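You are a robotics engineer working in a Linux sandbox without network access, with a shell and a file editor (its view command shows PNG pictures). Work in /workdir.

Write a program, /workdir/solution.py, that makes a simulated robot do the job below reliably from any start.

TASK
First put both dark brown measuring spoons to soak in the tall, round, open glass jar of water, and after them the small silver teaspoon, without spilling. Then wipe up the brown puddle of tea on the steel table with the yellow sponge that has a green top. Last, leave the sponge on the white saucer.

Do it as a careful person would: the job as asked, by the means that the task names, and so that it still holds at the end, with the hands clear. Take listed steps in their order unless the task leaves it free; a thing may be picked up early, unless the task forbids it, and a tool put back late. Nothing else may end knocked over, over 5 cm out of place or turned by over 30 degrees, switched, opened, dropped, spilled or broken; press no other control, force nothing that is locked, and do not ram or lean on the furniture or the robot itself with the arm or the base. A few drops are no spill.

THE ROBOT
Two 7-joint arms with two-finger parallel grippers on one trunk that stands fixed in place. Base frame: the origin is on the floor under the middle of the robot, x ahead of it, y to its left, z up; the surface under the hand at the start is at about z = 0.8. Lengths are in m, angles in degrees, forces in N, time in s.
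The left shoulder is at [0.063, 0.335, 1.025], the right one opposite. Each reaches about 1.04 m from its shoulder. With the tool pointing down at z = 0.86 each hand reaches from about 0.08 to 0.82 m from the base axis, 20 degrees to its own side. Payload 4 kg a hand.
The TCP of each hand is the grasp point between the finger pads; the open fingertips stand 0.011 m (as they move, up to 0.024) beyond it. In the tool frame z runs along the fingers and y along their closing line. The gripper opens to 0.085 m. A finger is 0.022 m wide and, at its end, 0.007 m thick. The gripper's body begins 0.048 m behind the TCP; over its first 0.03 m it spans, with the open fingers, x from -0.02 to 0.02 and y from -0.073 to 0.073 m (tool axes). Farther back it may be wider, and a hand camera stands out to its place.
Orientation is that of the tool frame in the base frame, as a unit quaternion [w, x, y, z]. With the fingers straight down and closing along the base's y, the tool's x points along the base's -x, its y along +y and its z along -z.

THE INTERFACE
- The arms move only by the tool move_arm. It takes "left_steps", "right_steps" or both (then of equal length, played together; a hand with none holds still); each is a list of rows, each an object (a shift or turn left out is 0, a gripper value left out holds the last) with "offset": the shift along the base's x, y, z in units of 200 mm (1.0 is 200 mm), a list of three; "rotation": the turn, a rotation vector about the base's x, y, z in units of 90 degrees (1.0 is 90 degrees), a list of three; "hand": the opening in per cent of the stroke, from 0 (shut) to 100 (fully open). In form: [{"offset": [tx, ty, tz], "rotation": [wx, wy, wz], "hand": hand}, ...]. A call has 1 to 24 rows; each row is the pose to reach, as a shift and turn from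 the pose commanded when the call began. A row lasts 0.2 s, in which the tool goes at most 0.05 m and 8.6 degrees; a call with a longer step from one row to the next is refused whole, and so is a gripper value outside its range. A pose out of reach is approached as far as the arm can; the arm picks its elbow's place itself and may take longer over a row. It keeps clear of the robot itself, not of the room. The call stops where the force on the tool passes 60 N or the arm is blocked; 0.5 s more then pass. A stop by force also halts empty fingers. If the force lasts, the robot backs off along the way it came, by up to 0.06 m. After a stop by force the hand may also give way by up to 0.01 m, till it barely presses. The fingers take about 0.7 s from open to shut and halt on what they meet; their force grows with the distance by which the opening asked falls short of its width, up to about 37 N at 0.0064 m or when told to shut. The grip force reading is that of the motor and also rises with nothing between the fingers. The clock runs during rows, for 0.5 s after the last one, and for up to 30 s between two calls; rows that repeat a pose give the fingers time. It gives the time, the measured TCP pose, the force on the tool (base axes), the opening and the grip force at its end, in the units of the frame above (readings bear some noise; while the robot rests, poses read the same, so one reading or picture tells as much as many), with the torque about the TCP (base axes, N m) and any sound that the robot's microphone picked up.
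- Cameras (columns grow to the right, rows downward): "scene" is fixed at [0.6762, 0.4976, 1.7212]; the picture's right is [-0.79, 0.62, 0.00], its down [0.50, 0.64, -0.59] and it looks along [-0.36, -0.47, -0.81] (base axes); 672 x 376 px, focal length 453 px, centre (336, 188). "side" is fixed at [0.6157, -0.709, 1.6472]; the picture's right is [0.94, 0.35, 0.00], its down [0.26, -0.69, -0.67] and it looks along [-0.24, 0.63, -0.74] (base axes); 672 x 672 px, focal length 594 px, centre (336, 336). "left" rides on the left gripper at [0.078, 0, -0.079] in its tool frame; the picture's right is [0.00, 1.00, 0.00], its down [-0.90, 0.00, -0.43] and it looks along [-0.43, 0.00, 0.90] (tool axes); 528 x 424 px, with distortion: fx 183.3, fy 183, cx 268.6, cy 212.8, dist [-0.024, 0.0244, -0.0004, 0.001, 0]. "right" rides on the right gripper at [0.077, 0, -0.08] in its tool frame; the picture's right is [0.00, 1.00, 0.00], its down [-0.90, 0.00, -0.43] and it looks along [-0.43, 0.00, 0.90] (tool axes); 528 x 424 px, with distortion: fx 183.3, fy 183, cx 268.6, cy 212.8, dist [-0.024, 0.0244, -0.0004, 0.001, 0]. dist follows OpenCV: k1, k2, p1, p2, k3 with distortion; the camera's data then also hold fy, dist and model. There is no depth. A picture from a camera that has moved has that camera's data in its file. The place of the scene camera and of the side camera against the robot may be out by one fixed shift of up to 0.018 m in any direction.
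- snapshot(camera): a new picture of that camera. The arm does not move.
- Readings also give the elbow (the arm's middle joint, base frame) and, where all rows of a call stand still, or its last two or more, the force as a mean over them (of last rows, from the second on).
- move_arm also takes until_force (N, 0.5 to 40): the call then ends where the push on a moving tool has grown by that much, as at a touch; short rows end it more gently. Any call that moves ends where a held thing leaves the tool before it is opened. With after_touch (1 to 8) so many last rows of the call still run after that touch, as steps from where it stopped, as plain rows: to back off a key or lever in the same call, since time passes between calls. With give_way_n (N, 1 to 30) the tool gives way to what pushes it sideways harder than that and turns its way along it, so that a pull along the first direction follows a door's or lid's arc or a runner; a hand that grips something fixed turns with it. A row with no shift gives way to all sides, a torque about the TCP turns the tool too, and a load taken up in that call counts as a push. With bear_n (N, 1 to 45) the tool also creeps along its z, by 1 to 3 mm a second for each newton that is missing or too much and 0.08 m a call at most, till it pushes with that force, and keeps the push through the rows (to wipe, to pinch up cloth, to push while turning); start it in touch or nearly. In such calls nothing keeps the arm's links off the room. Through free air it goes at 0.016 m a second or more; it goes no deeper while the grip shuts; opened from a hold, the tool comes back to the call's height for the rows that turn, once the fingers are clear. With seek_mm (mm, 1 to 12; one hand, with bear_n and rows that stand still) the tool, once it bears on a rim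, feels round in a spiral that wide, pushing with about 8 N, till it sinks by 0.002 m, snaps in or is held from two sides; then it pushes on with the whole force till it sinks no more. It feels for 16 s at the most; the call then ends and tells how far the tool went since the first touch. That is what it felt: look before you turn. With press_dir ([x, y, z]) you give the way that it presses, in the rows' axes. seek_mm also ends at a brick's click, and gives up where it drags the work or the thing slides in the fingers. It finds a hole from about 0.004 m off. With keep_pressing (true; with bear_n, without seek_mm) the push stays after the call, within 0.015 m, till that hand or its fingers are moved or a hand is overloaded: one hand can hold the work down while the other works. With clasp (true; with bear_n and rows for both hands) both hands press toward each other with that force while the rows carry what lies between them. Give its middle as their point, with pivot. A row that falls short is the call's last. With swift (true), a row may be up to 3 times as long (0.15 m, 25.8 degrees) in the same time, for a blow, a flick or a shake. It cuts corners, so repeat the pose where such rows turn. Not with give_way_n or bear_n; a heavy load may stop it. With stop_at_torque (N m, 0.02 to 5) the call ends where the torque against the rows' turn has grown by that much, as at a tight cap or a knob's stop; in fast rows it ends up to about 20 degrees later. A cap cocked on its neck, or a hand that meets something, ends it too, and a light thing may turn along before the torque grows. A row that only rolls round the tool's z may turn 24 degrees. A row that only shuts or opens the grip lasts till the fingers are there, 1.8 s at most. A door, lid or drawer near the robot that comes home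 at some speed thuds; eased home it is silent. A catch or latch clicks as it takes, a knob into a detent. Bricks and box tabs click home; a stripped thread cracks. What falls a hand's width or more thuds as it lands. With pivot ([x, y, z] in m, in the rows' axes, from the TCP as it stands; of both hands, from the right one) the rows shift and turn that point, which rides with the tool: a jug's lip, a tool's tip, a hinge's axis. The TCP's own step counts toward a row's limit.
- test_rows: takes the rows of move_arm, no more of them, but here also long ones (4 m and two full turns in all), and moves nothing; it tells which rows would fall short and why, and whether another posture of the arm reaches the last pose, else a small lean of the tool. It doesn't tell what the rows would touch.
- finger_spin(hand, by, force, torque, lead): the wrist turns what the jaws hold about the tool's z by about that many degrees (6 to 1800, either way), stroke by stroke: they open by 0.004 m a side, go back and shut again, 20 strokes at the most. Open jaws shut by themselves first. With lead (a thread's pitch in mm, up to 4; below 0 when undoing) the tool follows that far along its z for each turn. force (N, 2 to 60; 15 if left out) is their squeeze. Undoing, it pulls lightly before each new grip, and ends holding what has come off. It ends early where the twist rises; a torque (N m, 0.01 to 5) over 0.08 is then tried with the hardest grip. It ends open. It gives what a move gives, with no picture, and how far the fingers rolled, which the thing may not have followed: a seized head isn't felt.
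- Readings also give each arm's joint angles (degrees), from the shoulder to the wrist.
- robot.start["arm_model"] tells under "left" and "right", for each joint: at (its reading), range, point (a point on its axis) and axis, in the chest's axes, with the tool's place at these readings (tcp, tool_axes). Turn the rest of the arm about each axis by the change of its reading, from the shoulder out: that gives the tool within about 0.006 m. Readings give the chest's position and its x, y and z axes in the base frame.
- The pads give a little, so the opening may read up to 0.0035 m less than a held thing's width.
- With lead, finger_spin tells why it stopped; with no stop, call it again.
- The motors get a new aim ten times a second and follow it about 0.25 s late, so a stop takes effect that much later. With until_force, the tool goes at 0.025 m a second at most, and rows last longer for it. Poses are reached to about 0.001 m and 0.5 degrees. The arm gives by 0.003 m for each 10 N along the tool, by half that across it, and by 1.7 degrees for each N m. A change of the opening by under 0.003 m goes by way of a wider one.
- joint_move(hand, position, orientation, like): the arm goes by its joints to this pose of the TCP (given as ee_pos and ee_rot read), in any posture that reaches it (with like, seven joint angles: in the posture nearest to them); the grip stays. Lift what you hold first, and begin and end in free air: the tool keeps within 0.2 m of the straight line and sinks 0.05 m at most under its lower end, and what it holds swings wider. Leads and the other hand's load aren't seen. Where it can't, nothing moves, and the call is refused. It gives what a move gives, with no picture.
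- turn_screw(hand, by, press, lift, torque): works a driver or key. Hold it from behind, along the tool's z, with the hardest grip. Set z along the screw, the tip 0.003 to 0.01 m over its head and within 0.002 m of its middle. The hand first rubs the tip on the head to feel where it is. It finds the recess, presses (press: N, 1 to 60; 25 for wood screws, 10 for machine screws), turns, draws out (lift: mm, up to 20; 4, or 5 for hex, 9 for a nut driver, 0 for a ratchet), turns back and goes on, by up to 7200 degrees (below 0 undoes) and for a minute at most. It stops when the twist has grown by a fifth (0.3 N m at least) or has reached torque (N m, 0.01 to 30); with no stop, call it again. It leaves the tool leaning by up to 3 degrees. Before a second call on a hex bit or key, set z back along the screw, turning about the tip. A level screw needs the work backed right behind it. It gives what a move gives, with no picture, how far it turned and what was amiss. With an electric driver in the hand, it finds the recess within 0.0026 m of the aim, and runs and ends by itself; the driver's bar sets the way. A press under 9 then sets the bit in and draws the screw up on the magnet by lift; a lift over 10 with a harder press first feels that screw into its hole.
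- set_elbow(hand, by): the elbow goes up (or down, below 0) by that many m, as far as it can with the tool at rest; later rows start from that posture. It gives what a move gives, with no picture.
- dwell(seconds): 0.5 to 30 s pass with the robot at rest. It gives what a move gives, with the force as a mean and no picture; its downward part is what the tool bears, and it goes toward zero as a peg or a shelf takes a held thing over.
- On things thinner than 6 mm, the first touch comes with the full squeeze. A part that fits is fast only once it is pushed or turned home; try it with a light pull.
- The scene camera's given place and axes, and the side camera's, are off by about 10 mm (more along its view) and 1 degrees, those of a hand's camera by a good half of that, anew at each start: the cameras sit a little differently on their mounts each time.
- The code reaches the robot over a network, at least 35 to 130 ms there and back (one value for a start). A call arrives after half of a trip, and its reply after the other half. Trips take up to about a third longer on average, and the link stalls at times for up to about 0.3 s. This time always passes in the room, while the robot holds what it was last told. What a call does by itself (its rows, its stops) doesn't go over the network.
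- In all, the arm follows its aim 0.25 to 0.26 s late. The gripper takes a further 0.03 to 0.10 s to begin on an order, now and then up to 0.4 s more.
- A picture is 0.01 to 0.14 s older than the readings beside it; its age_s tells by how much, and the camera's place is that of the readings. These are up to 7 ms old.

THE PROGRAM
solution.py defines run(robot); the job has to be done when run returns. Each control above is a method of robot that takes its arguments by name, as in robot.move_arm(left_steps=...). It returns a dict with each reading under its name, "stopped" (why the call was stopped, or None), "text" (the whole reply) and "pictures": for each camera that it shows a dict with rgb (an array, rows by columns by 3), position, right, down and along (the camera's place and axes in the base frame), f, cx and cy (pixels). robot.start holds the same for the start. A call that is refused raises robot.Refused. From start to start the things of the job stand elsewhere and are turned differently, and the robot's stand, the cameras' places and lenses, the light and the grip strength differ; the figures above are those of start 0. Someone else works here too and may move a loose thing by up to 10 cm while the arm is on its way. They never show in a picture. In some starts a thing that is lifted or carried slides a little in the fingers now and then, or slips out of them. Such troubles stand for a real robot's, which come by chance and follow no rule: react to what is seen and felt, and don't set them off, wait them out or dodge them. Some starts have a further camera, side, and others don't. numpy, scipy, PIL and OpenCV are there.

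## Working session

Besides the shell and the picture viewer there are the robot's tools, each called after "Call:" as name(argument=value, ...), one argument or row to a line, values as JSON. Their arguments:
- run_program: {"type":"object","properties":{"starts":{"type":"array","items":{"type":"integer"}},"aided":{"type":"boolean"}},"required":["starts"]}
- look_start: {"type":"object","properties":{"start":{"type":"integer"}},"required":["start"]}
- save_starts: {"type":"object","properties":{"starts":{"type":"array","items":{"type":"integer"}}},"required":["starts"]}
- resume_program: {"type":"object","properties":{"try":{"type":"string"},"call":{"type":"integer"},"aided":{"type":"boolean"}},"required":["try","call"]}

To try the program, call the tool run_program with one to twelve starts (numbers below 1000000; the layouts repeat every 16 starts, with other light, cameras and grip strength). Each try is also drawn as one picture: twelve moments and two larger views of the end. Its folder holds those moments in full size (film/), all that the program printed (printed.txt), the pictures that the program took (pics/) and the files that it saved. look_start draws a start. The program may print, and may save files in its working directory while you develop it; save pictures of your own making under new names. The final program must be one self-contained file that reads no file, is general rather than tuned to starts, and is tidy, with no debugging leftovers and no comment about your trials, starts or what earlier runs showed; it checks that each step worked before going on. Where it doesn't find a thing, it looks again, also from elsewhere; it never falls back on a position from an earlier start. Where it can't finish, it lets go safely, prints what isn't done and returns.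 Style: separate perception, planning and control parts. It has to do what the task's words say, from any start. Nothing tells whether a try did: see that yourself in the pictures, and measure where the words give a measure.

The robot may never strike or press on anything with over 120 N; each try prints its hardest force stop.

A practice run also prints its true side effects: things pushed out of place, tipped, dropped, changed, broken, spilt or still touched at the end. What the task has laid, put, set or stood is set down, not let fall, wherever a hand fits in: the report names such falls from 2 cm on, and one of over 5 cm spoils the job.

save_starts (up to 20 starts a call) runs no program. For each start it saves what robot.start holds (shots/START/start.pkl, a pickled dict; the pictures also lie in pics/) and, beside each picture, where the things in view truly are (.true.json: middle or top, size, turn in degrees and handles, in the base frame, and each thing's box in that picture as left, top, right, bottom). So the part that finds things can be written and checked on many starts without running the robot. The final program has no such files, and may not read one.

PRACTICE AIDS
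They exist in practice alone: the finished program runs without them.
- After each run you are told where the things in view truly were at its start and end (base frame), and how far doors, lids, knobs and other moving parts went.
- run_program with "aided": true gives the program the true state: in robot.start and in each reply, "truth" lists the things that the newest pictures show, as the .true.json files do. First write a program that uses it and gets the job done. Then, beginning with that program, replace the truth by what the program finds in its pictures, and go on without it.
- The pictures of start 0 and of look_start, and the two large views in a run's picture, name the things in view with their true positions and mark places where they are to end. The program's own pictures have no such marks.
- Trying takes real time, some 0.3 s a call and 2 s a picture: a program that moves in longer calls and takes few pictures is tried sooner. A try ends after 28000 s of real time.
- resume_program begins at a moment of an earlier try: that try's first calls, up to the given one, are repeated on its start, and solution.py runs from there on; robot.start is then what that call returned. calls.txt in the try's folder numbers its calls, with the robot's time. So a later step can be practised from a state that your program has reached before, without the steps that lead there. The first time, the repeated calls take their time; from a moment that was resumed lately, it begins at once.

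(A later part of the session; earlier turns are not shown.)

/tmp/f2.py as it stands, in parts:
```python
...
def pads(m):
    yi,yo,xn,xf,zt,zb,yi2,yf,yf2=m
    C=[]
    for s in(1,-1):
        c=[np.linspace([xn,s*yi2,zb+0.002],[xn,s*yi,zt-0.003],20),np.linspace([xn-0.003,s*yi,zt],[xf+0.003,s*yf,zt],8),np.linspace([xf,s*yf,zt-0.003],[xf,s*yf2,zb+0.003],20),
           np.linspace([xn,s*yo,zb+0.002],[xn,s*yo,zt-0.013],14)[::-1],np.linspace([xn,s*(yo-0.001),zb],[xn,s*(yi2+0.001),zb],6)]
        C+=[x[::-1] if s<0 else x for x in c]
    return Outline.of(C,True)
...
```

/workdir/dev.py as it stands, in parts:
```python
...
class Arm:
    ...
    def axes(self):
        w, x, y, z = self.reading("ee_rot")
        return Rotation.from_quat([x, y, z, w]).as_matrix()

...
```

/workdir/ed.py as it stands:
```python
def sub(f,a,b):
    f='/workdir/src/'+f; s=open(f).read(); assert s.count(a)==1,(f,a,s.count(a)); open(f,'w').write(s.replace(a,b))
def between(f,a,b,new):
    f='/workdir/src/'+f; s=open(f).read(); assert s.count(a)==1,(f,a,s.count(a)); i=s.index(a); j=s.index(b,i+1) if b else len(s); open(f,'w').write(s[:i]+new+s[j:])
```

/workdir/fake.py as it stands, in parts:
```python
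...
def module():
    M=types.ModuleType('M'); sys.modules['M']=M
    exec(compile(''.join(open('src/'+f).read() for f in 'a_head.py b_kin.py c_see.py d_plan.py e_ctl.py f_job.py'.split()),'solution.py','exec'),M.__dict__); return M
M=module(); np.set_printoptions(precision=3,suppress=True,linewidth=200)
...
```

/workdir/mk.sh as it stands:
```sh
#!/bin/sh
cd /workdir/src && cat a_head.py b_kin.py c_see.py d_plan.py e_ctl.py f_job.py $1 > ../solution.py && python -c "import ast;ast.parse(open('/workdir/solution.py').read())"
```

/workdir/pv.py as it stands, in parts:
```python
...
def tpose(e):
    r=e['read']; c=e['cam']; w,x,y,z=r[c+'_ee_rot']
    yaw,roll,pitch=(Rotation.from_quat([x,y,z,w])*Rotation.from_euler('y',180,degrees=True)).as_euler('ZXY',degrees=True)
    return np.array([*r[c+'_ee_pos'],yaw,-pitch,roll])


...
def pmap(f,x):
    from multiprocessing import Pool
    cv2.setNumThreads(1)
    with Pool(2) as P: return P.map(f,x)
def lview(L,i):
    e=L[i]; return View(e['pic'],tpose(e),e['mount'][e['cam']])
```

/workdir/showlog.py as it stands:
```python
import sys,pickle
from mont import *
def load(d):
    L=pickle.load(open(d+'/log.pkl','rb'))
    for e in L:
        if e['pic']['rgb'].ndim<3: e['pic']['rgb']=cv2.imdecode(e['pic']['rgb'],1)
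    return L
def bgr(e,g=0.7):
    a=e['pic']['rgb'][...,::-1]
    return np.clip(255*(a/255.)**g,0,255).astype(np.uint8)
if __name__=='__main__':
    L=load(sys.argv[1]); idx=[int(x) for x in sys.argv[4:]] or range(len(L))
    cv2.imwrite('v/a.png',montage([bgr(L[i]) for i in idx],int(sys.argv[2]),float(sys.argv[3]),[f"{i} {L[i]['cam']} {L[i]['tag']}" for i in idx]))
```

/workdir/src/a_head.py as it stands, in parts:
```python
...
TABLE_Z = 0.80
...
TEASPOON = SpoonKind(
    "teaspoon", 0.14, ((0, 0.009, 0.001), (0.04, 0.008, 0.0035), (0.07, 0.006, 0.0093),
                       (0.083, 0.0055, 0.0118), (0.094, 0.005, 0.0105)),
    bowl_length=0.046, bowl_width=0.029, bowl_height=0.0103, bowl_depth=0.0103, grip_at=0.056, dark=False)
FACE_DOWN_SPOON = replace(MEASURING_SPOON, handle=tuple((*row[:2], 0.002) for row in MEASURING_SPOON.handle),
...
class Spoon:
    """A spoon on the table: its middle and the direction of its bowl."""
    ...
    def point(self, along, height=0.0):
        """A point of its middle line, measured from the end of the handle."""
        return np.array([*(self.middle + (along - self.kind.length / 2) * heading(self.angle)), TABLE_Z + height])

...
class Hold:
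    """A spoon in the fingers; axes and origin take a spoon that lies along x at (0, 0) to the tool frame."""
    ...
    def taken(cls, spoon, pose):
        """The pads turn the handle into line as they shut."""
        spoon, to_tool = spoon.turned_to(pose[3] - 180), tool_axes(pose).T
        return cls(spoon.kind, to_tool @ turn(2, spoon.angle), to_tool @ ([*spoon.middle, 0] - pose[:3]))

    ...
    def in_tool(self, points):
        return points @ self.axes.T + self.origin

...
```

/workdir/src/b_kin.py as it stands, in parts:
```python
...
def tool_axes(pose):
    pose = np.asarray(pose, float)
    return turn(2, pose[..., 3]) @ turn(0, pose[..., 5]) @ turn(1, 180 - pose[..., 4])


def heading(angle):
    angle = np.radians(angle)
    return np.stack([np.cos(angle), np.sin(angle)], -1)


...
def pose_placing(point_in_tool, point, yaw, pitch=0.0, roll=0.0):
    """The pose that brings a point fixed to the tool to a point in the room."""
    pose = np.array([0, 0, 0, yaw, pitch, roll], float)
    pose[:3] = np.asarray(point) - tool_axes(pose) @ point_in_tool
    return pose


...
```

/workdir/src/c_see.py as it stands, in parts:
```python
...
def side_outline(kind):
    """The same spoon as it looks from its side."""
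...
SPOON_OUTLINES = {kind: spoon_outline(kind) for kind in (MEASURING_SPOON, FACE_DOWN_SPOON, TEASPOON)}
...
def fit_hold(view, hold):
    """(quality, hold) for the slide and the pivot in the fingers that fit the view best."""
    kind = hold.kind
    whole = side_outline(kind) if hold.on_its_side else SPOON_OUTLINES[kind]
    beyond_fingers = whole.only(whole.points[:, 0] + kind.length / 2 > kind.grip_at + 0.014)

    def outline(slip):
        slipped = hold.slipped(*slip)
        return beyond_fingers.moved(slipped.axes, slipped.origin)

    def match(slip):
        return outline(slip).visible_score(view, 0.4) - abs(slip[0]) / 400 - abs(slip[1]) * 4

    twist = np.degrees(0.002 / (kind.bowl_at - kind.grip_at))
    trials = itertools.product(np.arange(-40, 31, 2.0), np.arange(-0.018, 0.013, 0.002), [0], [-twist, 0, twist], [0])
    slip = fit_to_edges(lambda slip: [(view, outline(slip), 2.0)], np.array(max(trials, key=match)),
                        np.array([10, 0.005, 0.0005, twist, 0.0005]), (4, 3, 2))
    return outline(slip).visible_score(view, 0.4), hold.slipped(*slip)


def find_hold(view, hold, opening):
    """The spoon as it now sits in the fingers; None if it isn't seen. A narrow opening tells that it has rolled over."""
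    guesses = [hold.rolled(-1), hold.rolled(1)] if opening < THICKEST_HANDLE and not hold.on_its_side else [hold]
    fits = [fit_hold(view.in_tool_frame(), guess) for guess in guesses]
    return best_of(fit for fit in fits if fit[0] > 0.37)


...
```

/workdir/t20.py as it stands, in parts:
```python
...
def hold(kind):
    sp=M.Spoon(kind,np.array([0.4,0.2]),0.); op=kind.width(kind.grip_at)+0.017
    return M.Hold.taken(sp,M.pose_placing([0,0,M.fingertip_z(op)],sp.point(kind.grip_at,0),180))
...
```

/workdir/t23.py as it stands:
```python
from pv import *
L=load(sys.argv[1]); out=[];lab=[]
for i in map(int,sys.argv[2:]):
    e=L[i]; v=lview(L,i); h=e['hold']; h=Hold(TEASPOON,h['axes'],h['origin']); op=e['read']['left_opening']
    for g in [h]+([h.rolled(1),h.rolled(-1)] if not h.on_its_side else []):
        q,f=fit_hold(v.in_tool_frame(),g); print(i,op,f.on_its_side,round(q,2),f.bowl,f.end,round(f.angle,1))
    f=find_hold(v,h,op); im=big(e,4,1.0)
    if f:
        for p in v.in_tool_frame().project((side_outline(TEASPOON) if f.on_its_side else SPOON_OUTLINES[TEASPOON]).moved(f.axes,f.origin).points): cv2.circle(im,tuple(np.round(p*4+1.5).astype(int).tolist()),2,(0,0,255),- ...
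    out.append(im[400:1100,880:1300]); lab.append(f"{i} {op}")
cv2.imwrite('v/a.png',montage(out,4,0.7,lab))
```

View /workdir/v/a.png

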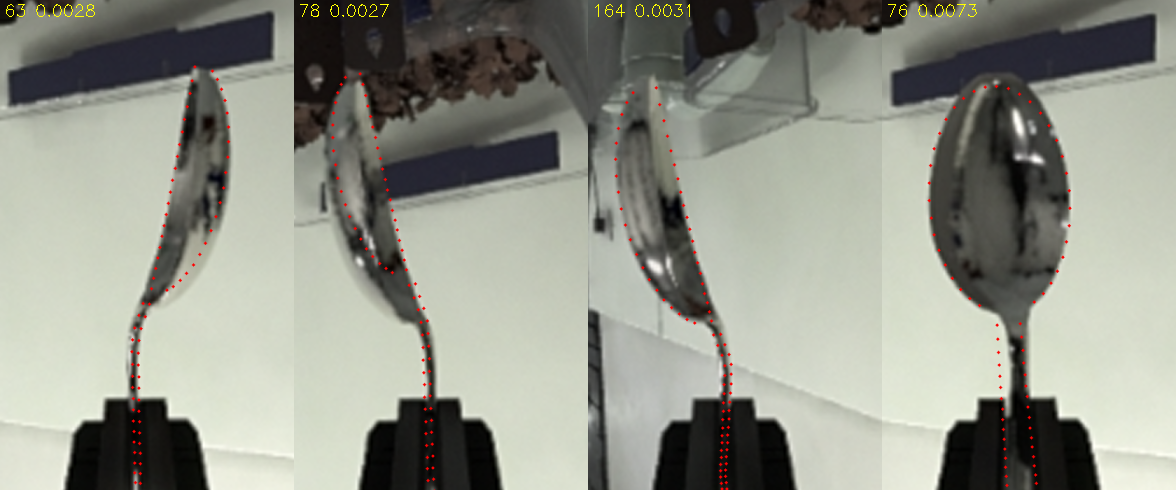

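```bash
cd /workdir && cat > t26.py <<'E'
"""hold estimate against the truth"""
from pv import *
def planned(kind):
    sp=Spoon(kind,np.array([0.4,0.2]),0.); return Hold.taken(sp,pose_placing([0,0,0.0237],sp.point(kind.grip_at,0),180))
def one(d):
    L=load(d); out=[]
    for i,e in enumerate(L):
        if e['cam']=='left' and e['tag']=='dip_spoon' and 'hold' in e and e['hold']['kind']=='teaspoon':
            T=[t for t in e['truth'] or [] if t['name']=='teaspoon']
            if not T: continue
            t=T[0]; p=tpose(e); R=tool_axes(p); op=e['read']['left_opening']
            c=(np.array(t['centre'])-p[:3])@R; a=(np.array(t['centre'])-t['handles'][0])@R
            ax=np.array([*(np.cos(np.radians(t['tilt']))*heading(t['yaw'])),-np.sin(np.radians(t['tilt']))])@R
            h=find_hold(lview(L,i),planned(TEASPOON),op)
            if h is None: print(d,i,'none'); continue
            est=np.degrees(np.arctan2(h.axes[0,0],h.axes[2,0])); mid=h.in_tool(np.array([0,0,TABLE_Z+0.007]))
            out.append((d[5:],i,op,est,np.degrees(np.arctan2(ax[0],ax[2])),np.degrees(np.arctan2(a[0],a[2])),c*1000,(mid-c)*1000,h.bowl*1000,(c+0.047*ax)*1000))
    return out
if __name__=='__main__':
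    R=sum(pmap(one,sorted(sum((glob.glob(a) for a in sys.argv[1:]),[]))),[]); np.set_printoptions(precision=0)
    for r in R: print('%-12s %3d %.4f est %3.0f true %3.0f / %3.0f'%r[:6],*r[6:])
E
python t26.py 'runs/01[45]_*'
```

```text
runs/015_start37 36 none
014_start10   43 0.0073 est  85 true  89 /  90 [13.  1. 18.] [0. 0. 0.] [61.  2. 18.] [60.  2. 19.]
014_start10   45 0.0073 est  85 true  89 /  89 [13.  0. 18.] [ 0.  1. -0.] [61.  2. 19.] [60.  2. 18.]
014_start12   32 0.0073 est  85 true  90 /  91 [12. -0. 17.] [-1.  0.  1.] [58.  0. 19.] [59. -0. 17.]
014_start12   34 0.0073 est  81 true  89 /  92 [13. -0. 17.] [-3. -1.  2.] [57.  1. 23.] [60. -0. 18.]
014_start13   38 0.0076 est  84 true  90 /  90 [16. -0. 18.] [-1. -1.  1.] [62. -0. 20.] [63. -0. 17.]
014_start14   32 0.0073 est  86 true  90 /  91 [14.  0. 18.] [-1.  0. -0.] [60.  0. 18.] [61.  0. 18.]
014_start15   30 0.0074 est  85 true  90 /  91 [15. -0. 20.] [-0. -1. -2.] [62. -0. 19.] [62. -0. 20.]
014_start16   28 0.0070 est  86 true  89 /  91 [13. -0. 18.] [ 0. -0. -0.] [61. -0. 17.] [60. -1. 19.]
014_start17   32 0.0076 est  87 true  90 /  91 [16.  0. 18.] [-0.  1. -1.] [63.  0. 17.] [63.  1. 18.]
014_start18   44 0.0073 est  82 true  88 /  91 [13. -0. 18.] [-1. -0.  1.] [59. -2. 22.] [60. -2. 20.]
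014_start18   46 0.0073 est  82 true  88 /  91 [12. -1. 18.] [-0. -1.  1.] [59. -2. 22.] [59. -2. 20.]
014_start19   32 0.0075 est  85 true  90 /  90 [15.  1. 18.] [-1. -0. -0.] [61.  0. 18.] [62.  1. 18.]
014_start20   41 0.0074 est  86 true  90 /  92 [14. -1. 18.] [-0.  1. -0.] [61. -0. 17.] [61. -1. 18.]
014_start21   32 0.0070 est  80 true  86 /  88 [12.  1. 21.] [-0. -1. -2.] [58.  0. 24.] [58.  1. 25.]
014_start21   34 0.0070 est  78 true  86 /  86 [11. -0. 21.] [-0. -0. -2.] [57.  1. 26.] [58.  0. 25.]
014_start23   32 0.0071 est  86 true  90 /  91 [13. -0. 18.] [-0.  0. -0.] [60.  0. 18.] [60. -0. 18.]
015_start32   28 0.0072 est  87 true  90 /  90 [14.  0. 17.] [-0.  0.  0.] [60.  0. 17.] [61.  0. 17.]
015_start33   32 0.0071 est  83 true  88 /  88 [13. -0. 19.] [ 0.  1. -0.] [60.  0. 21.] [60. -1. 21.]
015_start33   34 0.0071 est  84 true  87 /  90 [13. -0. 19.] [ 0.  2. -1.] [60.  0. 20.] [60. -0. 21.]
015_start35   32 0.0071 est  86 true  90 /  89 [14.  0. 18.] [ 0. -1. -1.] [61.  0. 18.] [61.  0. 19.]
015_start35   34 0.0071 est  86 true  90 /  89 [14. -0. 19.] [ 0. -0. -1.] [61.  0. 18.] [61.  0. 19.]
015_start36   32 0.0074 est  84 true  90 /  91 [14.  0. 18.] [-1.  1. -0.] [59.  1. 19.] [61.  1. 18.]
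015_start36   34 0.0074 est  85 true  90 /  88 [14.  0. 19.] [-1.  0. -1.] [60.  1. 19.] [61.  1. 19.]
015_start37   32 0.0071 est  70 true  84 /  90 [12.  0. 18.] [-2. -3.  4.] [55.  3. 35.] [59. -0. 23.]
015_start37   34 0.0071 est  72 true  87 /  93 [12.  1. 17.] [-1.  0.  4.] [56.  2. 33.] [58.  3. 20.]
015_start38   39 0.0073 est  85 true  88 /  91 [13.  0. 18.] [ 0. -1. -0.] [61.  3. 18.] [60.  2. 20.]
015_start38   41 0.0073 est  86 true  87 /  91 [14.  1. 18.] [-0. -0.  0.] [61.  3. 18.] [61.  3. 20.]
015_start38   43 0.0073 est  85 true  88 /  91 [14.  1. 17.] [-1. -1.  1.] [60.  3. 19.] [61.  3. 19.]
015_start38   45 0.0073 est  86 true  88 /  89 [14.  1. 18.] [ 0. -1. -0.] [61.  3. 18.] [61.  3. 20.]
015_start39   32 0.0076 est  87 true  88 /  90 [15.  0. 17.] [-0. -1.  0.] [62.  1. 17.] [62.  2. 19.]
015_start40   63 0.0028 est  86 true  65 /  90 [13.  3. 16.] [ 2. -1.  2.] [62.  8. 21.] [56. -0. 36.]
015_start40   76 0.0073 est  81 true  88 /  91 [12. -1. 19.] [-1.  0. -0.] [57. -3. 23.] [59. -3. 21.]
015_start40   78 0.0027 est  94 true  51 /  95 [12. -3. 16.] [2. 1. 1.] [60. -7. 13.] [48. -1. 45.]
015_start40  164 0.0031 est 106 true  64 /  93 [13. -3. 13.] [2. 1. 0.] [60. -5.  0.] [55.  0. 34.]
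015_start41   34 0.0075 est  86 true  90 /  89 [13. -1. 19.] [ 0.  1. -1.] [60. -1. 18.] [60. -1. 19.]
015_start42   32 0.0074 est  86 true  90 /  92 [11.  0. 18.] [-0. -1. -0.] [58.  1. 18.] [58.  1. 18.]
015_start42   34 0.0074 est  85 true  89 /  87 [11. -0. 18.] [-0.  0. -0.] [58.  1. 19.] [58.  0. 19.]
015_start43   44 0.0072 est  84 true  89 /  92 [14.  1. 18.] [-0. -0.  0.] [61.  2. 19.] [61.  3. 19.]
015_start43   46 0.0072 est  84 true  88 /  89 [14.  1. 18.] [-1. -0. -0.] [60.  2. 20.] [61.  2. 20.]
```

```bash
cd /workdir && python - <<'E'
from ed import *
sub('a_head.py',"bowl_length=0.046, bowl_width=0.029,","bowl_length=0.045, bowl_width=0.028,")
sub('c_see.py',"abs(slip[0]) / 400 - abs(slip[1]) * 4","abs(slip[0]) / loose / 40 - abs(slip[1]) * 4")
sub('c_see.py','''    kind = hold.kind
    whole = side''','''    kind = hold.kind
    lever = kind.bowl_at - kind.grip_at
    loose, twist = 500 * lever**2, np.degrees(0.002 / lever)
    whole = side''')
sub('c_see.py',"    twist = np.degrees(0.002 / (kind.bowl_at - kind.grip_at))\n","")
sub('c_see.py',"np.array([10, 0.005, 0.0005, twist, 0.0005])","np.array([loose, 0.005, 0.0005, twist, 0.0005])")
sub('c_see.py','''    """(quality, hold) for the slide and the pivot in the fingers that fit the view best."""''','''    """(quality, hold) for the slide and the pivot that fit the view best. A long lever pivots more readily."""''')
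E
python t26.py 'runs/01[45]_*'; python showlog.py runs/015_start37 3 0.85 32 34 36; grep -v truth runs/015_start37/dbg.txt | grep -A22 "pic 32 " | cut -c1-200
```

```text
014_start10   43 0.0073 est  88 true  89 /  90 [13.  1. 18.] [-0.  0. -1.] [61.  2. 16.] [60.  2. 19.]
014_start10   45 0.0073 est  88 true  89 /  89 [13.  0. 18.] [-0.  1. -1.] [61.  2. 16.] [60.  2. 18.]
014_start12   32 0.0073 est  88 true  90 /  91 [12. -0. 17.] [-1.  0.  1.] [59.  0. 16.] [59. -0. 17.]
014_start12   34 0.0073 est  87 true  89 /  92 [13. -0. 17.] [-4. -1.  0.] [57.  1. 17.] [60. -0. 18.]
014_start13   38 0.0076 est  88 true  90 /  90 [16. -0. 18.] [-1. -1. -0.] [63. -0. 16.] [63. -0. 17.]
014_start14   32 0.0073 est  89 true  90 /  91 [14.  0. 18.] [-1.  1. -1.] [60.  0. 14.] [61.  0. 18.]
014_start15   30 0.0074 est  88 true  90 /  91 [15. -0. 20.] [-1. -1. -3.] [62. -0. 16.] [62. -0. 20.]
014_start16   28 0.0070 est  89 true  89 /  91 [13. -0. 18.] [-0.  1. -1.] [61. -0. 14.] [60. -1. 19.]
014_start17   32 0.0076 est  90 true  90 /  91 [16.  0. 18.] [-1.  1. -2.] [63.  0. 14.] [63.  1. 18.]
014_start18   44 0.0073 est  85 true  88 /  91 [13. -0. 18.] [-1. -1.  0.] [59. -2. 19.] [60. -2. 20.]
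014_start18   46 0.0073 est  85 true  88 /  91 [12. -1. 18.] [-1. -0. -0.] [59. -2. 19.] [59. -2. 20.]
014_start19   32 0.0075 est  88 true  90 /  90 [15.  1. 18.] [-1. -0. -1.] [61.  0. 15.] [62.  1. 18.]
014_start20   41 0.0074 est  89 true  90 /  92 [14. -1. 18.] [-0.  1. -1.] [61. -0. 14.] [61. -1. 18.]
014_start21   32 0.0070 est  83 true  86 /  88 [12.  1. 21.] [-0. -1. -3.] [59.  1. 21.] [58.  1. 25.]
014_start21   34 0.0070 est  82 true  86 /  86 [11. -0. 21.] [-1. -0. -2.] [58.  1. 23.] [58.  0. 25.]
014_start23   32 0.0071 est  89 true  90 /  91 [13. -0. 18.] [-0.  0. -1.] [61.  0. 15.] [60. -0. 18.]
015_start32   28 0.0072 est  89 true  90 /  90 [14.  0. 17.] [-0.  0. -0.] [61.  0. 14.] [61.  0. 17.]
015_start33   32 0.0071 est  86 true  88 /  88 [13. -0. 19.] [-0.  1. -1.] [60.  0. 18.] [60. -1. 21.]
015_start33   34 0.0071 est  87 true  87 /  90 [13. -0. 19.] [ 0.  2. -1.] [60.  0. 17.] [60. -0. 21.]
015_start35   32 0.0071 est  88 true  90 /  89 [14.  0. 18.] [-0.  1. -1.] [61.  0. 15.] [61.  0. 19.]
015_start35   34 0.0071 est  88 true  90 /  89 [14. -0. 19.] [-1. -1. -1.] [61.  0. 16.] [61.  0. 19.]
015_start36   32 0.0074 est  88 true  90 /  91 [14.  0. 18.] [-1.  0. -1.] [60.  1. 16.] [61.  1. 18.]
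015_start36   34 0.0074 est  88 true  90 /  88 [14.  0. 19.] [-1.  0. -1.] [60.  1. 16.] [61.  1. 19.]
015_start37   32 0.0071 est  87 true  84 /  90 [12.  0. 18.] [-1.  0. -0.] [58.  3. 17.] [59. -0. 23.]
015_start37   34 0.0071 est  88 true  87 /  93 [12.  1. 17.] [-1.  1. -0.] [58.  3. 16.] [58.  3. 20.]
015_start37   36 0.0071 est  89 true  87 /  90 [12.  1. 18.] [-1.  0. -1.] [59.  3. 15.] [59.  3. 20.]
015_start38   39 0.0073 est  88 true  88 /  91 [13.  0. 18.] [ 0. -0. -1.] [61.  2. 15.] [60.  2. 20.]
015_start38   41 0.0073 est  88 true  87 /  91 [14.  1. 18.] [-0. -0. -1.] [61.  2. 15.] [61.  3. 20.]
015_start38   43 0.0073 est  89 true  88 /  91 [14.  1. 17.] [ 0. -1. -1.] [61.  2. 15.] [61.  3. 19.]
015_start38   45 0.0073 est  88 true  88 /  89 [14.  1. 18.] [-0. -1. -1.] [61.  2. 15.] [61.  3. 20.]
015_start39   32 0.0076 est  90 true  88 /  90 [15.  0. 17.] [-0. -1. -1.] [62.  0. 14.] [62.  2. 19.]
015_start40   63 0.0028 est  88 true  65 /  90 [13.  3. 16.] [ 1. -1.  1.] [61.  8. 19.] [56. -0. 36.]
015_start40   76 0.0073 est  85 true  88 /  91 [12. -1. 19.] [-2.  0. -1.] [58. -3. 19.] [59. -3. 21.]
015_start40   78 0.0027 est  94 true  51 /  95 [12. -3. 16.] [1. 1. 1.] [60. -7. 13.] [48. -1. 45.]
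015_start40  164 0.0031 est 106 true  64 /  93 [13. -3. 13.] [1. 1. 0.] [60. -5.  1.] [55.  0. 34.]
015_start41   34 0.0075 est  89 true  90 /  89 [13. -1. 19.] [ 0.  1. -2.] [61. -1. 14.] [60. -1. 19.]
015_start42   32 0.0074 est  88 true  90 /  92 [11.  0. 18.] [-0.  0. -1.] [59.  1. 15.] [58.  1. 18.]
015_start42   34 0.0074 est  88 true  89 /  87 [11. -0. 18.] [-0. -0. -1.] [59.  1. 15.] [58.  0. 19.]
015_start43   44 0.0072 est  88 true  89 /  92 [14.  1. 18.] [-0. -0. -1.] [61.  2. 16.] [61.  3. 19.]
015_start43   46 0.0072 est  87 true  88 /  89 [14.  1. 18.] [-1.  0. -1.] [61.  2. 17.] [61.  2. 20.]
  pic 32 left dip_spoon
    find_hold hold bowl[0.0541 0.0028 0.0363] end[-0.0579 -0.0094  0.004 ] ang 73.9 (2.1s)
    plan_dip Dip(release=array([ 0.5216, 0.2854, 0.9696, 270. , 53.9354, 0. ]), spot=array([-0.015, 0.005]), bowl_z=np.float64(0.9044701346035948)) (1.4s)
   247.2 dip_spoon      l  5   p[0.5213, 0.2853, 1.1006] q[-20, 30, 6, 81, -50, 98, -58] F[0.6, -0.3, -0.2] w0.0071 g38.9  
  pic 33 right jar_has_moved
    still_there True (0.1s)
  pic 34 left dip_spoon
    find_hold hold bowl[0.0591 0.0033 0.0243] end[-0.0567 -0.0127  0.0169] ang 86.3 (1.1s)
    plan_dip Dip(release=array([ 0.521 , 0.2565, 0.9896, 270. , 66.3225, 0. ]), spot=array([-0.015, -0.025]), bowl_z=np.float64(0.9256893820771335)) (0.9s)
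   251.2 dip_spoon      l  4   p[0.5212, 0.2565, 1.0989] q[-23, 33, 3, 86, -58, 99, -53] F[0.3, 0.2, -0.6] w0.0071 g38.7  
  pic 35 right jar_has_moved
    still_there True (0.1s)
  pic 36 left dip_spoon
    find_hold hold bowl[0.059  0.0035 0.0232] end[-0.0568 -0.0131  0.0181] ang 87.5 (1.3s)
   256.2 dip_spoon      l 13 U p[0.5215, 0.2577, 1.0437] q[-23, 38, 3, 90, -58, 95, -46] F[0.3, 0.4, 0.5] w0.0071 g38.6  
   259.5 dip_spoon      l 13 U p[0.5208, 0.2556, 0.9901] q[-23, 42, 3, 93, -58, 90, -39] F[0.7, 0.6, 0.2] w0.0071 g38.4  
  pic 37 right jar_has_moved
    still_there True (0.0s)
   260.7 dip_spoon      l  1   p[0.5208, 0.2556, 0.9901] q[-23, 42, 3, 93, -58, 90, -39] F[-0.3, 0.2, -0.7] w0.017 g0.1  
   262.9 dip_spoon      l  8   p[0.5201, 0.2554, 1.07] q[-23, 35, 3, 88, -58, 96, -49] F[-0.6, -0.6, 0.6] w0.017 g0.1  
   266.8 park           r 15   p[0.4494, -0.4204, 1.1304] q[-9, 12, 6, 78, -1, 91, 30] F[0.3, 0.2, 0.3] w0.0851 g0.1  
   270.9 look_from_both l 17   p[0.461, 0.3167, 1.0893] q[-2, 12, -6, 84, 2, 83, -4] F[0.1, 0.1, -0.1] w0.017 g0.1  
  pic 38 left look_from_both_sides
```

View /workdir/v/a.png

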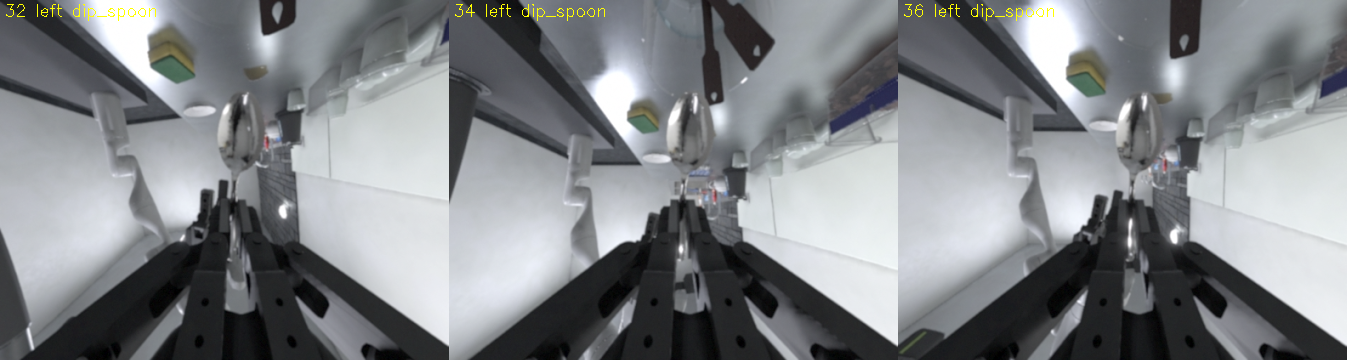

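```bash
cd /workdir && python - <<'E'
from ed import *
between('c_see.py','def fit_hold(view, hold):','    beyond_fingers = ','''def fit_hold(view, hold):
    """(quality, hold) for the slide and the pivot that fit the view best.

    A spoon pivots the more readily the longer its lever is, and hardly at all with its handle flat between the pads.
    """
    kind = hold.kind
    lever = kind.bowl_at - kind.grip_at
    loose, twist = 0.5 if hold.on_its_side else 500 * lever**2, np.degrees(0.002 / lever)
    whole = side_outline(kind) if hold.on_its_side else SPOON_OUTLINES[kind]
''')
E
python t26.py 'runs/015_start40'; python t23.py runs/015_start40 63 78 164 76 | grep True; python fake.py 2>&1 | grep -v "^  dip" | cut -c1-200
```

```text
015_start40   63 0.0028 est  90 true  65 /  90 [13.  3. 16.] [ 1. -1.  1.] [62.  7. 18.] [56. -0. 36.]
015_start40   76 0.0073 est  85 true  88 /  91 [12. -1. 19.] [-2.  0. -1.] [58. -3. 19.] [59. -3. 21.]
015_start40   78 0.0027 est  91 true  51 /  95 [12. -3. 16.] [1. 1. 1.] [60. -7. 16.] [48. -1. 45.]
015_start40  164 0.0031 est  91 true  64 /  93 [13. -3. 13.] [-0.  1.  3.] [60. -7. 15.] [55.  0. 34.]
63 0.0028 True 0.11 [ 0.065 -0.006  0.017] [-0.053  0.003  0.017] 89.9
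63 0.0028 True 0.8 [0.061 0.007 0.017] [-0.056 -0.004  0.017] 89.8
78 0.0027 True 0.73 [ 0.062 -0.01   0.036] [-0.049  0.007 -0.001] 71.4
78 0.0027 True 0.05 [0.058 0.006 0.037] [-0.053 -0.002 -0.001] 71.0
164 0.0031 True 0.71 [ 0.06  -0.006  0.004] [-0.056  0.004  0.026] 101.0
164 0.0031 True 0.22 [0.07  0.006 0.016] [-0.048 -0.003  0.016] 89.9
76 0.0073 True 0.69 [ 0.05  -0.008  0.031] [-0.067  0.003  0.03 ] 89.5
76 0.0073 True 0.4 [0.048 0.008 0.017] [-0.069 -0.008  0.017] 90.0
== 0 t 228 cpu 7
  The job is done.
== 1 t 227 cpu 10
  wind [  0.299   0.128   0.872 180.     -0.      0.   ] [[0.41, 0.03, 1.19, 253.27, 85.23, 0.0], [0.5, -0.02, 1.18, 270.0, 92.88, 0.0]] 0.2s
  wind [  0.513   0.152   0.868 -92.545  -0.      0.   ] [[0.49, 0.12, 1.12, -180.29, -9.11, 0.0], [0.5, -0.2, 1.05, -92.78, 4.46, 0.0], [0.63, -0.15, 0.85, -185.0, 0.61, 0.0], [0.64, -0.09, 0.86, -22
  The job is done.
== 2 t 246 cpu 7
  The job is done.
== 3 t 235 cpu 8
  The job is done.
== 4 t 223 cpu 9
  wind [  0.399   0.178   0.872 180.     -0.      0.   ] [[0.51, 0.09, 1.19, 261.67, 85.18, 0.0], [0.59, 0.04, 1.18, 280.0, 92.88, 0.0]] 0.2s
  wind [   0.393    0.058    0.868 -143.13    -0.       0.   ] [[0.5, -0.22, 0.9, -161.39, 4.15, 0.0], [0.64, -0.11, 0.87, -175.69, -0.11, 0.0], [0.7, -0.03, 0.86, -165.0, 0.0, 0.0]] 0.6s
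  wind [   0.701   -0.032    0.875 -165.       0.       0.   ] [[0.66, -0.12, 0.88, -153.01, -5.05, 0.0], [0.58, -0.09, 0.97, -150.0, 0.0, 0.0]] 0.0s
  The job is done.
== 5 t 238 cpu 9
  odd teaspoon skew 12 [0. 0.]
  The job is done.
== 6 t 238 cpu 8
  The job is done.
== 7 t 232 cpu 8
  wind [  0.806   0.2     1.06  330.     75.877   0.   ] [[0.66, 0.33, 1.06, 273.72, -4.31, 0.0], [0.75, 0.25, 1.08, 180.0, -12.0, 0.0]] 0.1s
  wind [  0.799   0.176   1.068 310.     87.877   0.   ] [[0.65, 0.3, 1.06, 261.45, -1.64, 0.0], [0.74, 0.24, 1.08, 180.0, -12.0, 0.0]] 0.1s
  wind [  0.78    0.187   1.07  330.     91.525   0.   ] [[0.65, 0.31, 1.06, 280.6, 2.03, 0.0], [0.72, 0.24, 1.08, 180.0, -12.0, 0.0]] 0.1s
  The job is done.
== 8 t 238 cpu 8
  wind [  0.743   0.368   1.06  340.     75.877   0.   ] [[0.64, 0.41, 1.08, 312.97, 21.97, 0.0], [0.67, 0.42, 1.08, 180.0, -12.0, 0.0]] 0.1s
  wind [  0.737   0.346   1.067 320.     87.877  -0.   ] [[0.64, 0.51, 1.07, 318.2, 27.2, -0.0], [0.67, 0.41, 1.08, 180.0, -12.0, 0.0]] 0.1s
  wind [  0.718   0.357   1.07  320.     91.525   0.   ] [[0.62, 0.51, 1.08, 319.62, 29.23, 0.0], [0.67, 0.4, 1.08, 180.0, -12.0, 0.0]] 0.1s
  The job is done.
== 9 t 234 cpu 7
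  The job is done.
== 10 t 218 cpu 9
  wind [  0.349   0.128   0.872 180.     -0.      0.   ] [[0.52, 0.17, 1.15, 276.0, 58.12, 0.0], [0.6, 0.12, 1.18, 251.47, 82.14, 0.0], [0.57, 0.07, 1.18, 290.0, 92.88, 0.0]] 0.1s
  The job is done.
== 11 t 227 cpu 7
  wind [  0.677  -0.039   1.06  300.     75.877   0.   ] [[0.54, 0.1, 1.06, 252.66, -7.24, 0.0], [0.63, 0.01, 1.08, 180.0, -12.0, 0.0]] 0.1s
  wind [  0.667  -0.06    1.068 300.     87.877   0.   ] [[0.58, 0.1, 1.07, 306.62, 27.53, 0.0], [0.63, -0.0, 1.08, 180.0, -12.0, 0.0]] 0.1s
  wind [  0.655  -0.048   1.07  300.     91.525  -0.   ] [[0.55, 0.01, 1.08, 272.24, 10.3, -0.0], [0.64, -0.01, 1.08, 180.0, -12.0, 0.0]] 0.0s
  The job is done.
== 12 t 224 cpu 8
  wind [  0.349   0.128   0.872 180.     -0.      0.   ] [[0.54, 0.07, 1.19, 263.54, 85.97, 0.0], [0.62, 0.02, 1.18, 280.0, 92.88, 0.0]] 0.2s
  wind [   0.46    -0.012    0.868 -192.319   -0.       0.   ] [[0.48, -0.07, 0.85, -222.86, 2.58, 0.0], [0.61, -0.16, 0.89, -216.61, -4.95, 0.0], [0.69, -0.11, 0.86, -240.0, 0.0, 0.0]] 0.1s
  The job is done.
== 13 t 234 cpu 8
  wind [  0.731   0.252   1.06  310.     75.877   0.   ] [[0.62, 0.3, 1.08, 287.6, 19.68, 0.0], [0.67, 0.3, 1.08, 180.0, -12.0, 0.0]] 0.1s
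  wind [  0.708   0.242   1.07  310.     91.525  -0.   ] [[0.66, 0.31, 1.07, 296.6, 23.89, -0.0], [0.67, 0.29, 1.08, 180.0, -12.0, 0.0]] 0.1s
  The job is done.
== 14 t 230 cpu 8
  wind [  0.729   0.079   1.06  290.     75.877  -0.   ] [[0.62, 0.13, 1.08, 271.2, 17.52, -0.0], [0.68, 0.13, 1.08, 180.0, -12.0, 0.0]] 0.1s
  wind [  0.719   0.058   1.068 300.     87.877  -0.   ] [[0.59, 0.19, 1.06, 257.59, -1.31, -0.0], [0.67, 0.12, 1.08, 180.0, -12.0, 0.0]] 0.1s
  wind [  0.707   0.07    1.07  300.     91.525  -0.   ] [[0.59, 0.2, 1.06, 256.72, -1.25, -0.0], [0.68, 0.11, 1.08, 180.0, -12.0, 0.0]] 0.1s
  The job is done.
== 15 t 237 cpu 7
  wind [  0.727  -0.01    1.06  290.     75.877   0.   ] [[0.59, 0.13, 1.06, 240.58, -7.24, 0.0], [0.68, 0.05, 1.08, 165.0, -12.0, 0.0]] 0.1s
  wind [  0.717  -0.031   1.068 300.     87.877   0.   ] [[0.6, 0.1, 1.06, 253.07, -0.49, 0.0], [0.68, 0.04, 1.08, 165.0, -12.0, 0.0]] 0.1s
  odd teaspoon skew 12 [0. 0.]
  wind [  0.705  -0.019   1.07  300.     91.525   0.   ] [[0.6, 0.11, 1.06, 253.75, 0.79, 0.0], [0.68, 0.04, 1.08, 165.0, -12.0, 0.0]] 0.1s
  The job is done.
```

```bash
cd /workdir && ./mk.sh x_spy.py
```

```text
(no output)
```

Call:
run_program(
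  starts=[31,32,33,40,43,36,48,53],
  aided=true,
)

```text
start 31: the program ran to its end; ended at 1194 s after 448 calls; force stops 0; side effects: none; picture: runs/018_start31/film.png
truly, at the start (base frame, m): measuring spoon middle [0.423, 0.199, 0.803], turned 0.0 degrees; glass storage jar middle [0.727, -0.009, 0.882], turned 5.0 degrees; measuring spoon middle [0.42, 0.128, 0.803], turned 0.0 degrees; teaspoon middle [0.36, 0.411, 0.807], turned -152.0 degrees; sponge middle [0.34, -0.252, 0.816]; saucer middle [0.643, -0.326, 0.81], turned 133.0 degrees
truly, at the end (base frame, m): measuring spoon middle [0.717, -0.016, 0.89], turned 95.0 degrees; glass storage jar middle [0.727, -0.009, 0.882], turned 5.0 degrees; measuring spoon middle [0.739, -0.014, 0.924], turned 104.0 degrees; teaspoon middle [0.738, -0.01, 0.866], turned -150.0 degrees; sponge middle [0.644, -0.327, 0.827]; saucer middle [0.643, -0.326, 0.81], turned 133.0 degrees; soaking tub middle [0.457, 0.705, 0.847], turned -89.0 degrees; rock sugar tub middle [0.7, -0.56, 0.835], turned -87.0 degrees
truly, parts that move: front handle of the herb box turns from 0 (shut) to 95 (open) degrees: 0 at the start, 0 to 0 on the way, 0 at the end; front handle of the second large storage box turns from 0 (shut) to 95 (open) degrees: 0 at the start, 0 to 0 on the way, 0 at the end; front handle of the first large storage box turns from 0 (shut) to 95 (open) degrees: 0 at the start, 0 to 0 on the way, 0 at the end
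Setback: the left arm did not arrive: what it held slipped out.
Setback: no measuring spoon is found.
Setback: no measuring spoon is found.
Setback: no measuring spoon is found.
Setback: no measuring spoon is found.
Setback: no measuring spoon is found.
Setback: no measuring spoon is found.
Setback: no measuring spoon is found.
Setback: no measuring spoon is found.
Setback: no measuring spoon is found.
Setback: the left arm did not arrive: what it held slipped out.
The job is done.
t 1194.0

start 32: the program ran to its end; ended at 317 s after 142 calls; force stops 0; side effects: none; picture: runs/018_start32/film.png
truly, at the start (base frame, m): measuring spoon middle [0.373, 0.199, 0.803], turned 0.0 degrees; glass storage jar middle [0.686, 0.18, 0.882], turned -151.0 degrees; measuring spoon middle [0.37, 0.128, 0.803], turned 0.0 degrees; teaspoon middle [0.321, 0.294, 0.807], turned 62.0 degrees; sponge middle [0.298, -0.138, 0.816]; saucer middle [0.382, -0.373, 0.81], turned -66.0 degrees
truly, at the end (base frame, m): measuring spoon middle [0.697, 0.177, 0.886], turned 144.0 degrees; glass storage jar middle [0.686, 0.18, 0.882], turned -151.0 degrees; measuring spoon middle [0.689, 0.151, 0.891], turned 148.0 degrees; teaspoon middle [0.695, 0.166, 0.867], turned 53.0 degrees; sponge middle [0.381, -0.374, 0.827]; saucer middle [0.382, -0.373, 0.81], turned -66.0 degrees; rock sugar tub middle [0.65, -0.56, 0.835], turned -87.0 degrees; soaking tub middle [0.407, 0.705, 0.847], turned -89.0 degrees; front handle of the second large storage box middle [0.826, 0.645, 1.095], turned to 0.0 degrees (shut 0.0, open 95.0); front handle of the first large storage box middle [0.826, 0.645, 1.04], turned to 0.0 degrees (shut 0.0, open 95.0)
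truly, parts that move: front handle of the herb box turns from 0 (shut) to 95 (open) degrees: 0 at the start, 0 to 0 on the way, 0 at the end; front handle of the second large storage box turns from 0 (shut) to 95 (open) degrees: 0 at the start, 0 to 0 on the way, 0 at the end; front handle of the first large storage box turns from 0 (shut) to 95 (open) degrees: 0 at the start, 0 to 0 on the way, 0 at the end
The job is done.
t 317.4

start 33: the program ran to its end; ended at 314 s after 136 calls; force stops 0; side effects: none; picture: runs/018_start33/film.png
truly, at the start (base frame, m): measuring spoon middle [0.373, 0.199, 0.803], turned 0.0 degrees; glass storage jar middle [0.502, -0.013, 0.882], turned 173.0 degrees; measuring spoon middle [0.37, 0.128, 0.803], turned 0.0 degrees; teaspoon middle [0.392, 0.393, 0.807], turned 129.0 degrees; sponge middle [0.513, 0.152, 0.816]; saucer middle [0.438, -0.464, 0.81], turned -74.0 degrees
truly, at the end (base frame, m): measuring spoon middle [0.501, -0.023, 0.886], turned 101.0 degrees; glass storage jar middle [0.502, -0.013, 0.882], turned 173.0 degrees; measuring spoon middle [0.529, -0.03, 0.892], turned 96.0 degrees; teaspoon middle [0.508, -0.027, 0.868], turned 174.0 degrees; sponge middle [0.438, -0.461, 0.827]; saucer middle [0.438, -0.464, 0.81], turned -74.0 degrees; rock sugar tub middle [0.65, -0.56, 0.835], turned -87.0 degrees; soaking tub middle [0.407, 0.705, 0.847], turned -89.0 degrees
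truly, parts that move: front handle of the herb box turns from 0 (shut) to 95 (open) degrees: 0 at the start, 0 to 0 on the way, 0 at the end; kettle switch turns from 0 (shut) to 14 (open) degrees: 0 at the start, 0 to 0 on the way, 0 at the end; kettle lid turns from 0 (shut) to 82 (open) degrees: -0 at the start, -0 to -0 on the way, -0 at the end
The job is done.
t 314.4

start 40: the program ran to its end; ended at 504 s after 217 calls; force stops 0; side effects: none; picture: runs/018_start40/film.png
truly, at the start (base frame, m): measuring spoon middle [0.423, 0.199, 0.803], turned 0.0 degrees; glass storage jar middle [0.742, 0.368, 0.882], turned -103.0 degrees; measuring spoon middle [0.42, 0.128, 0.803], turned 0.0 degrees; teaspoon middle [0.361, 0.323, 0.807], turned 35.0 degrees; sponge middle [0.459, 0.033, 0.816]; saucer middle [0.488, -0.26, 0.81], turned 178.0 degrees
truly, at the end (base frame, m): measuring spoon middle [0.738, 0.371, 0.895], turned -142.0 degrees; glass storage jar middle [0.742, 0.368, 0.882], turned -103.0 degrees; measuring spoon middle [0.757, 0.357, 0.894], turned -135.0 degrees; teaspoon middle [0.758, 0.364, 0.868], turned 103.0 degrees; sponge middle [0.49, -0.26, 0.827]; saucer middle [0.488, -0.26, 0.81], turned 178.0 degrees; soaking tub middle [0.457, 0.705, 0.847], turned -89.0 degrees; rock sugar tub middle [0.7, -0.56, 0.835], turned -87.0 degrees
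truly, parts that move: front handle of the herb box turns from 0 (shut) to 95 (open) degrees: 0 at the start, 0 to 0 on the way, 0 at the end; front handle of the second large storage box turns from 0 (shut) to 95 (open) degrees: 0 at the start, 0 to 0 on the way, 0 at the end; front handle of the first large storage box turns from 0 (shut) to 95 (open) degrees: 0 at the start, 0 to 0 on the way, 0 at the end
Setback: the left arm did not arrive: what it held slipped out.
Setback: the left arm did not arrive: what it held slipped out.
The job is done.
t 504.2

start 43: the program ran to its end; ended at 324 s after 139 calls; force stops 0; side effects: none; picture: runs/018_start43/film.png
truly, at the start (base frame, m): measuring spoon middle [0.423, 0.149, 0.803], turned 0.0 degrees; glass storage jar middle [0.677, -0.038, 0.882], turned 152.0 degrees; measuring spoon middle [0.42, 0.078, 0.803], turned 0.0 degrees; teaspoon middle [0.4, 0.24, 0.807], turned 9.0 degrees; sponge middle [0.485, -0.171, 0.816]; saucer middle [0.65, -0.336, 0.81], turned 162.0 degrees
truly, at the end (base frame, m): measuring spoon middle [0.688, -0.044, 0.886], turned 122.0 degrees; glass storage jar middle [0.677, -0.038, 0.882], turned 152.0 degrees; measuring spoon middle [0.673, -0.068, 0.893], turned 122.0 degrees; teaspoon middle [0.692, -0.054, 0.869], turned 62.0 degrees; sponge middle [0.648, -0.336, 0.827]; saucer middle [0.65, -0.336, 0.81], turned 162.0 degrees; soaking tub middle [0.457, 0.655, 0.847], turned -89.0 degrees; rock sugar tub middle [0.7, -0.61, 0.835], turned -87.0 degrees
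truly, parts that move: front handle of the herb box turns from 0 (shut) to 95 (open) degrees: 0 at the start, 0 to 0 on the way, 0 at the end
The job is done.
t 323.5

start 36: the program ran to its end; ended at 311 s after 139 calls; force stops 0; side effects: none; picture: runs/018_start36/film.png
truly, at the start (base frame, m): measuring spoon middle [0.473, 0.249, 0.803], turned 0.0 degrees; glass storage jar middle [0.6, 0.05, 0.882], turned 64.0 degrees; measuring spoon middle [0.47, 0.178, 0.803], turned 0.0 degrees; teaspoon middle [0.423, 0.37, 0.807], turned -13.0 degrees; sponge middle [0.393, 0.058, 0.816]; saucer middle [0.456, -0.202, 0.81], turned 23.0 degrees
truly, at the end (base frame, m): measuring spoon middle [0.598, 0.045, 0.893], turned 81.0 degrees; glass storage jar middle [0.6, 0.05, 0.882], turned 64.0 degrees; measuring spoon middle [0.602, 0.057, 0.895], turned -6.0 degrees; teaspoon middle [0.607, 0.04, 0.866], turned -171.0 degrees; sponge middle [0.457, -0.201, 0.827]; saucer middle [0.456, -0.202, 0.81], turned 23.0 degrees; rock sugar tub middle [0.75, -0.51, 0.835], turned -87.0 degrees; soaking tub middle [0.507, 0.755, 0.847], turned -89.0 degrees
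truly, parts that move: front handle of the herb box turns from 0 (shut) to 95 (open) degrees: 0 at the start, 0 to 0 on the way, 0 at the end
The job is done.
t 311.4

start 48: the program ran to its end; ended at 320 s after 135 calls; force stops 0; side effects: none; picture: runs/018_start48/film.png
truly, at the start (base frame, m): measuring spoon middle [0.372, 0.199, 0.803], turned 0.0 degrees; glass storage jar middle [0.686, 0.18, 0.882], turned -151.0 degrees; measuring spoon middle [0.369, 0.128, 0.803], turned 0.0 degrees; teaspoon middle [0.321, 0.294, 0.807], turned 62.0 degrees; sponge middle [0.298, -0.138, 0.816]; saucer middle [0.382, -0.373, 0.81], turned -66.0 degrees
truly, at the end (base frame, m): measuring spoon middle [0.692, 0.172, 0.886], turned 141.0 degrees; glass storage jar middle [0.686, 0.18, 0.882], turned -151.0 degrees; measuring spoon middle [0.716, 0.186, 0.891], turned 138.0 degrees; teaspoon middle [0.699, 0.174, 0.867], turned -135.0 degrees; sponge middle [0.381, -0.372, 0.827]; saucer middle [0.382, -0.373, 0.81], turned -66.0 degrees; rock sugar tub middle [0.65, -0.56, 0.835], turned -87.0 degrees; soaking tub middle [0.407, 0.705, 0.847], turned -89.0 degrees; front handle of the second large storage box middle [0.825, 0.645, 1.095], turned to 0.0 degrees (shut 0.0, open 95.0); front handle of the first large storage box middle [0.825, 0.645, 1.04], turned to 0.0 degrees (shut 0.0, open 95.0)
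truly, parts that move: front handle of the herb box turns from 0 (shut) to 95 (open) degrees: 0 at the start, 0 to 0 on the way, 0 at the end; front handle of the second large storage box turns from 0 (shut) to 95 (open) degrees: 0 at the start, 0 to 0 on the way, 0 at the end; front handle of the first large storage box turns from 0 (shut) to 95 (open) degrees: 0 at the start, 0 to 0 on the way, 0 at the end
The job is done.
t 320.0

start 53: the program ran to its end; ended at 333 s after 146 calls; force stops 0; side effects: none; picture: runs/018_start53/film.png
truly, at the start (base frame, m): measuring spoon middle [0.423, 0.149, 0.803], turned 0.0 degrees; glass storage jar middle [0.539, 0.283, 0.882], turned -155.0 degrees; measuring spoon middle [0.42, 0.078, 0.803], turned 0.0 degrees; teaspoon middle [0.376, 0.276, 0.807], turned -172.0 degrees; sponge middle [0.417, -0.056, 0.816]; saucer middle [0.418, -0.415, 0.81], turned 133.0 degrees
truly, at the end (base frame, m): measuring spoon middle [0.53, 0.277, 0.889], turned 85.0 degrees; glass storage jar middle [0.539, 0.283, 0.882], turned -155.0 degrees; measuring spoon middle [0.555, 0.279, 0.895], turned 72.0 degrees; teaspoon middle [0.545, 0.271, 0.867], turned 170.0 degrees; sponge middle [0.42, -0.415, 0.827]; saucer middle [0.418, -0.415, 0.81], turned 133.0 degrees; soaking tub middle [0.457, 0.655, 0.847], turned -89.0 degrees; rock sugar tub middle [0.7, -0.61, 0.835], turned -87.0 degrees
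truly, parts that move: front handle of the herb box turns from 0 (shut) to 95 (open) degrees: 0 at the start, 0 to 0 on the way, 0 at the end
The job is done.
t 332.8
```

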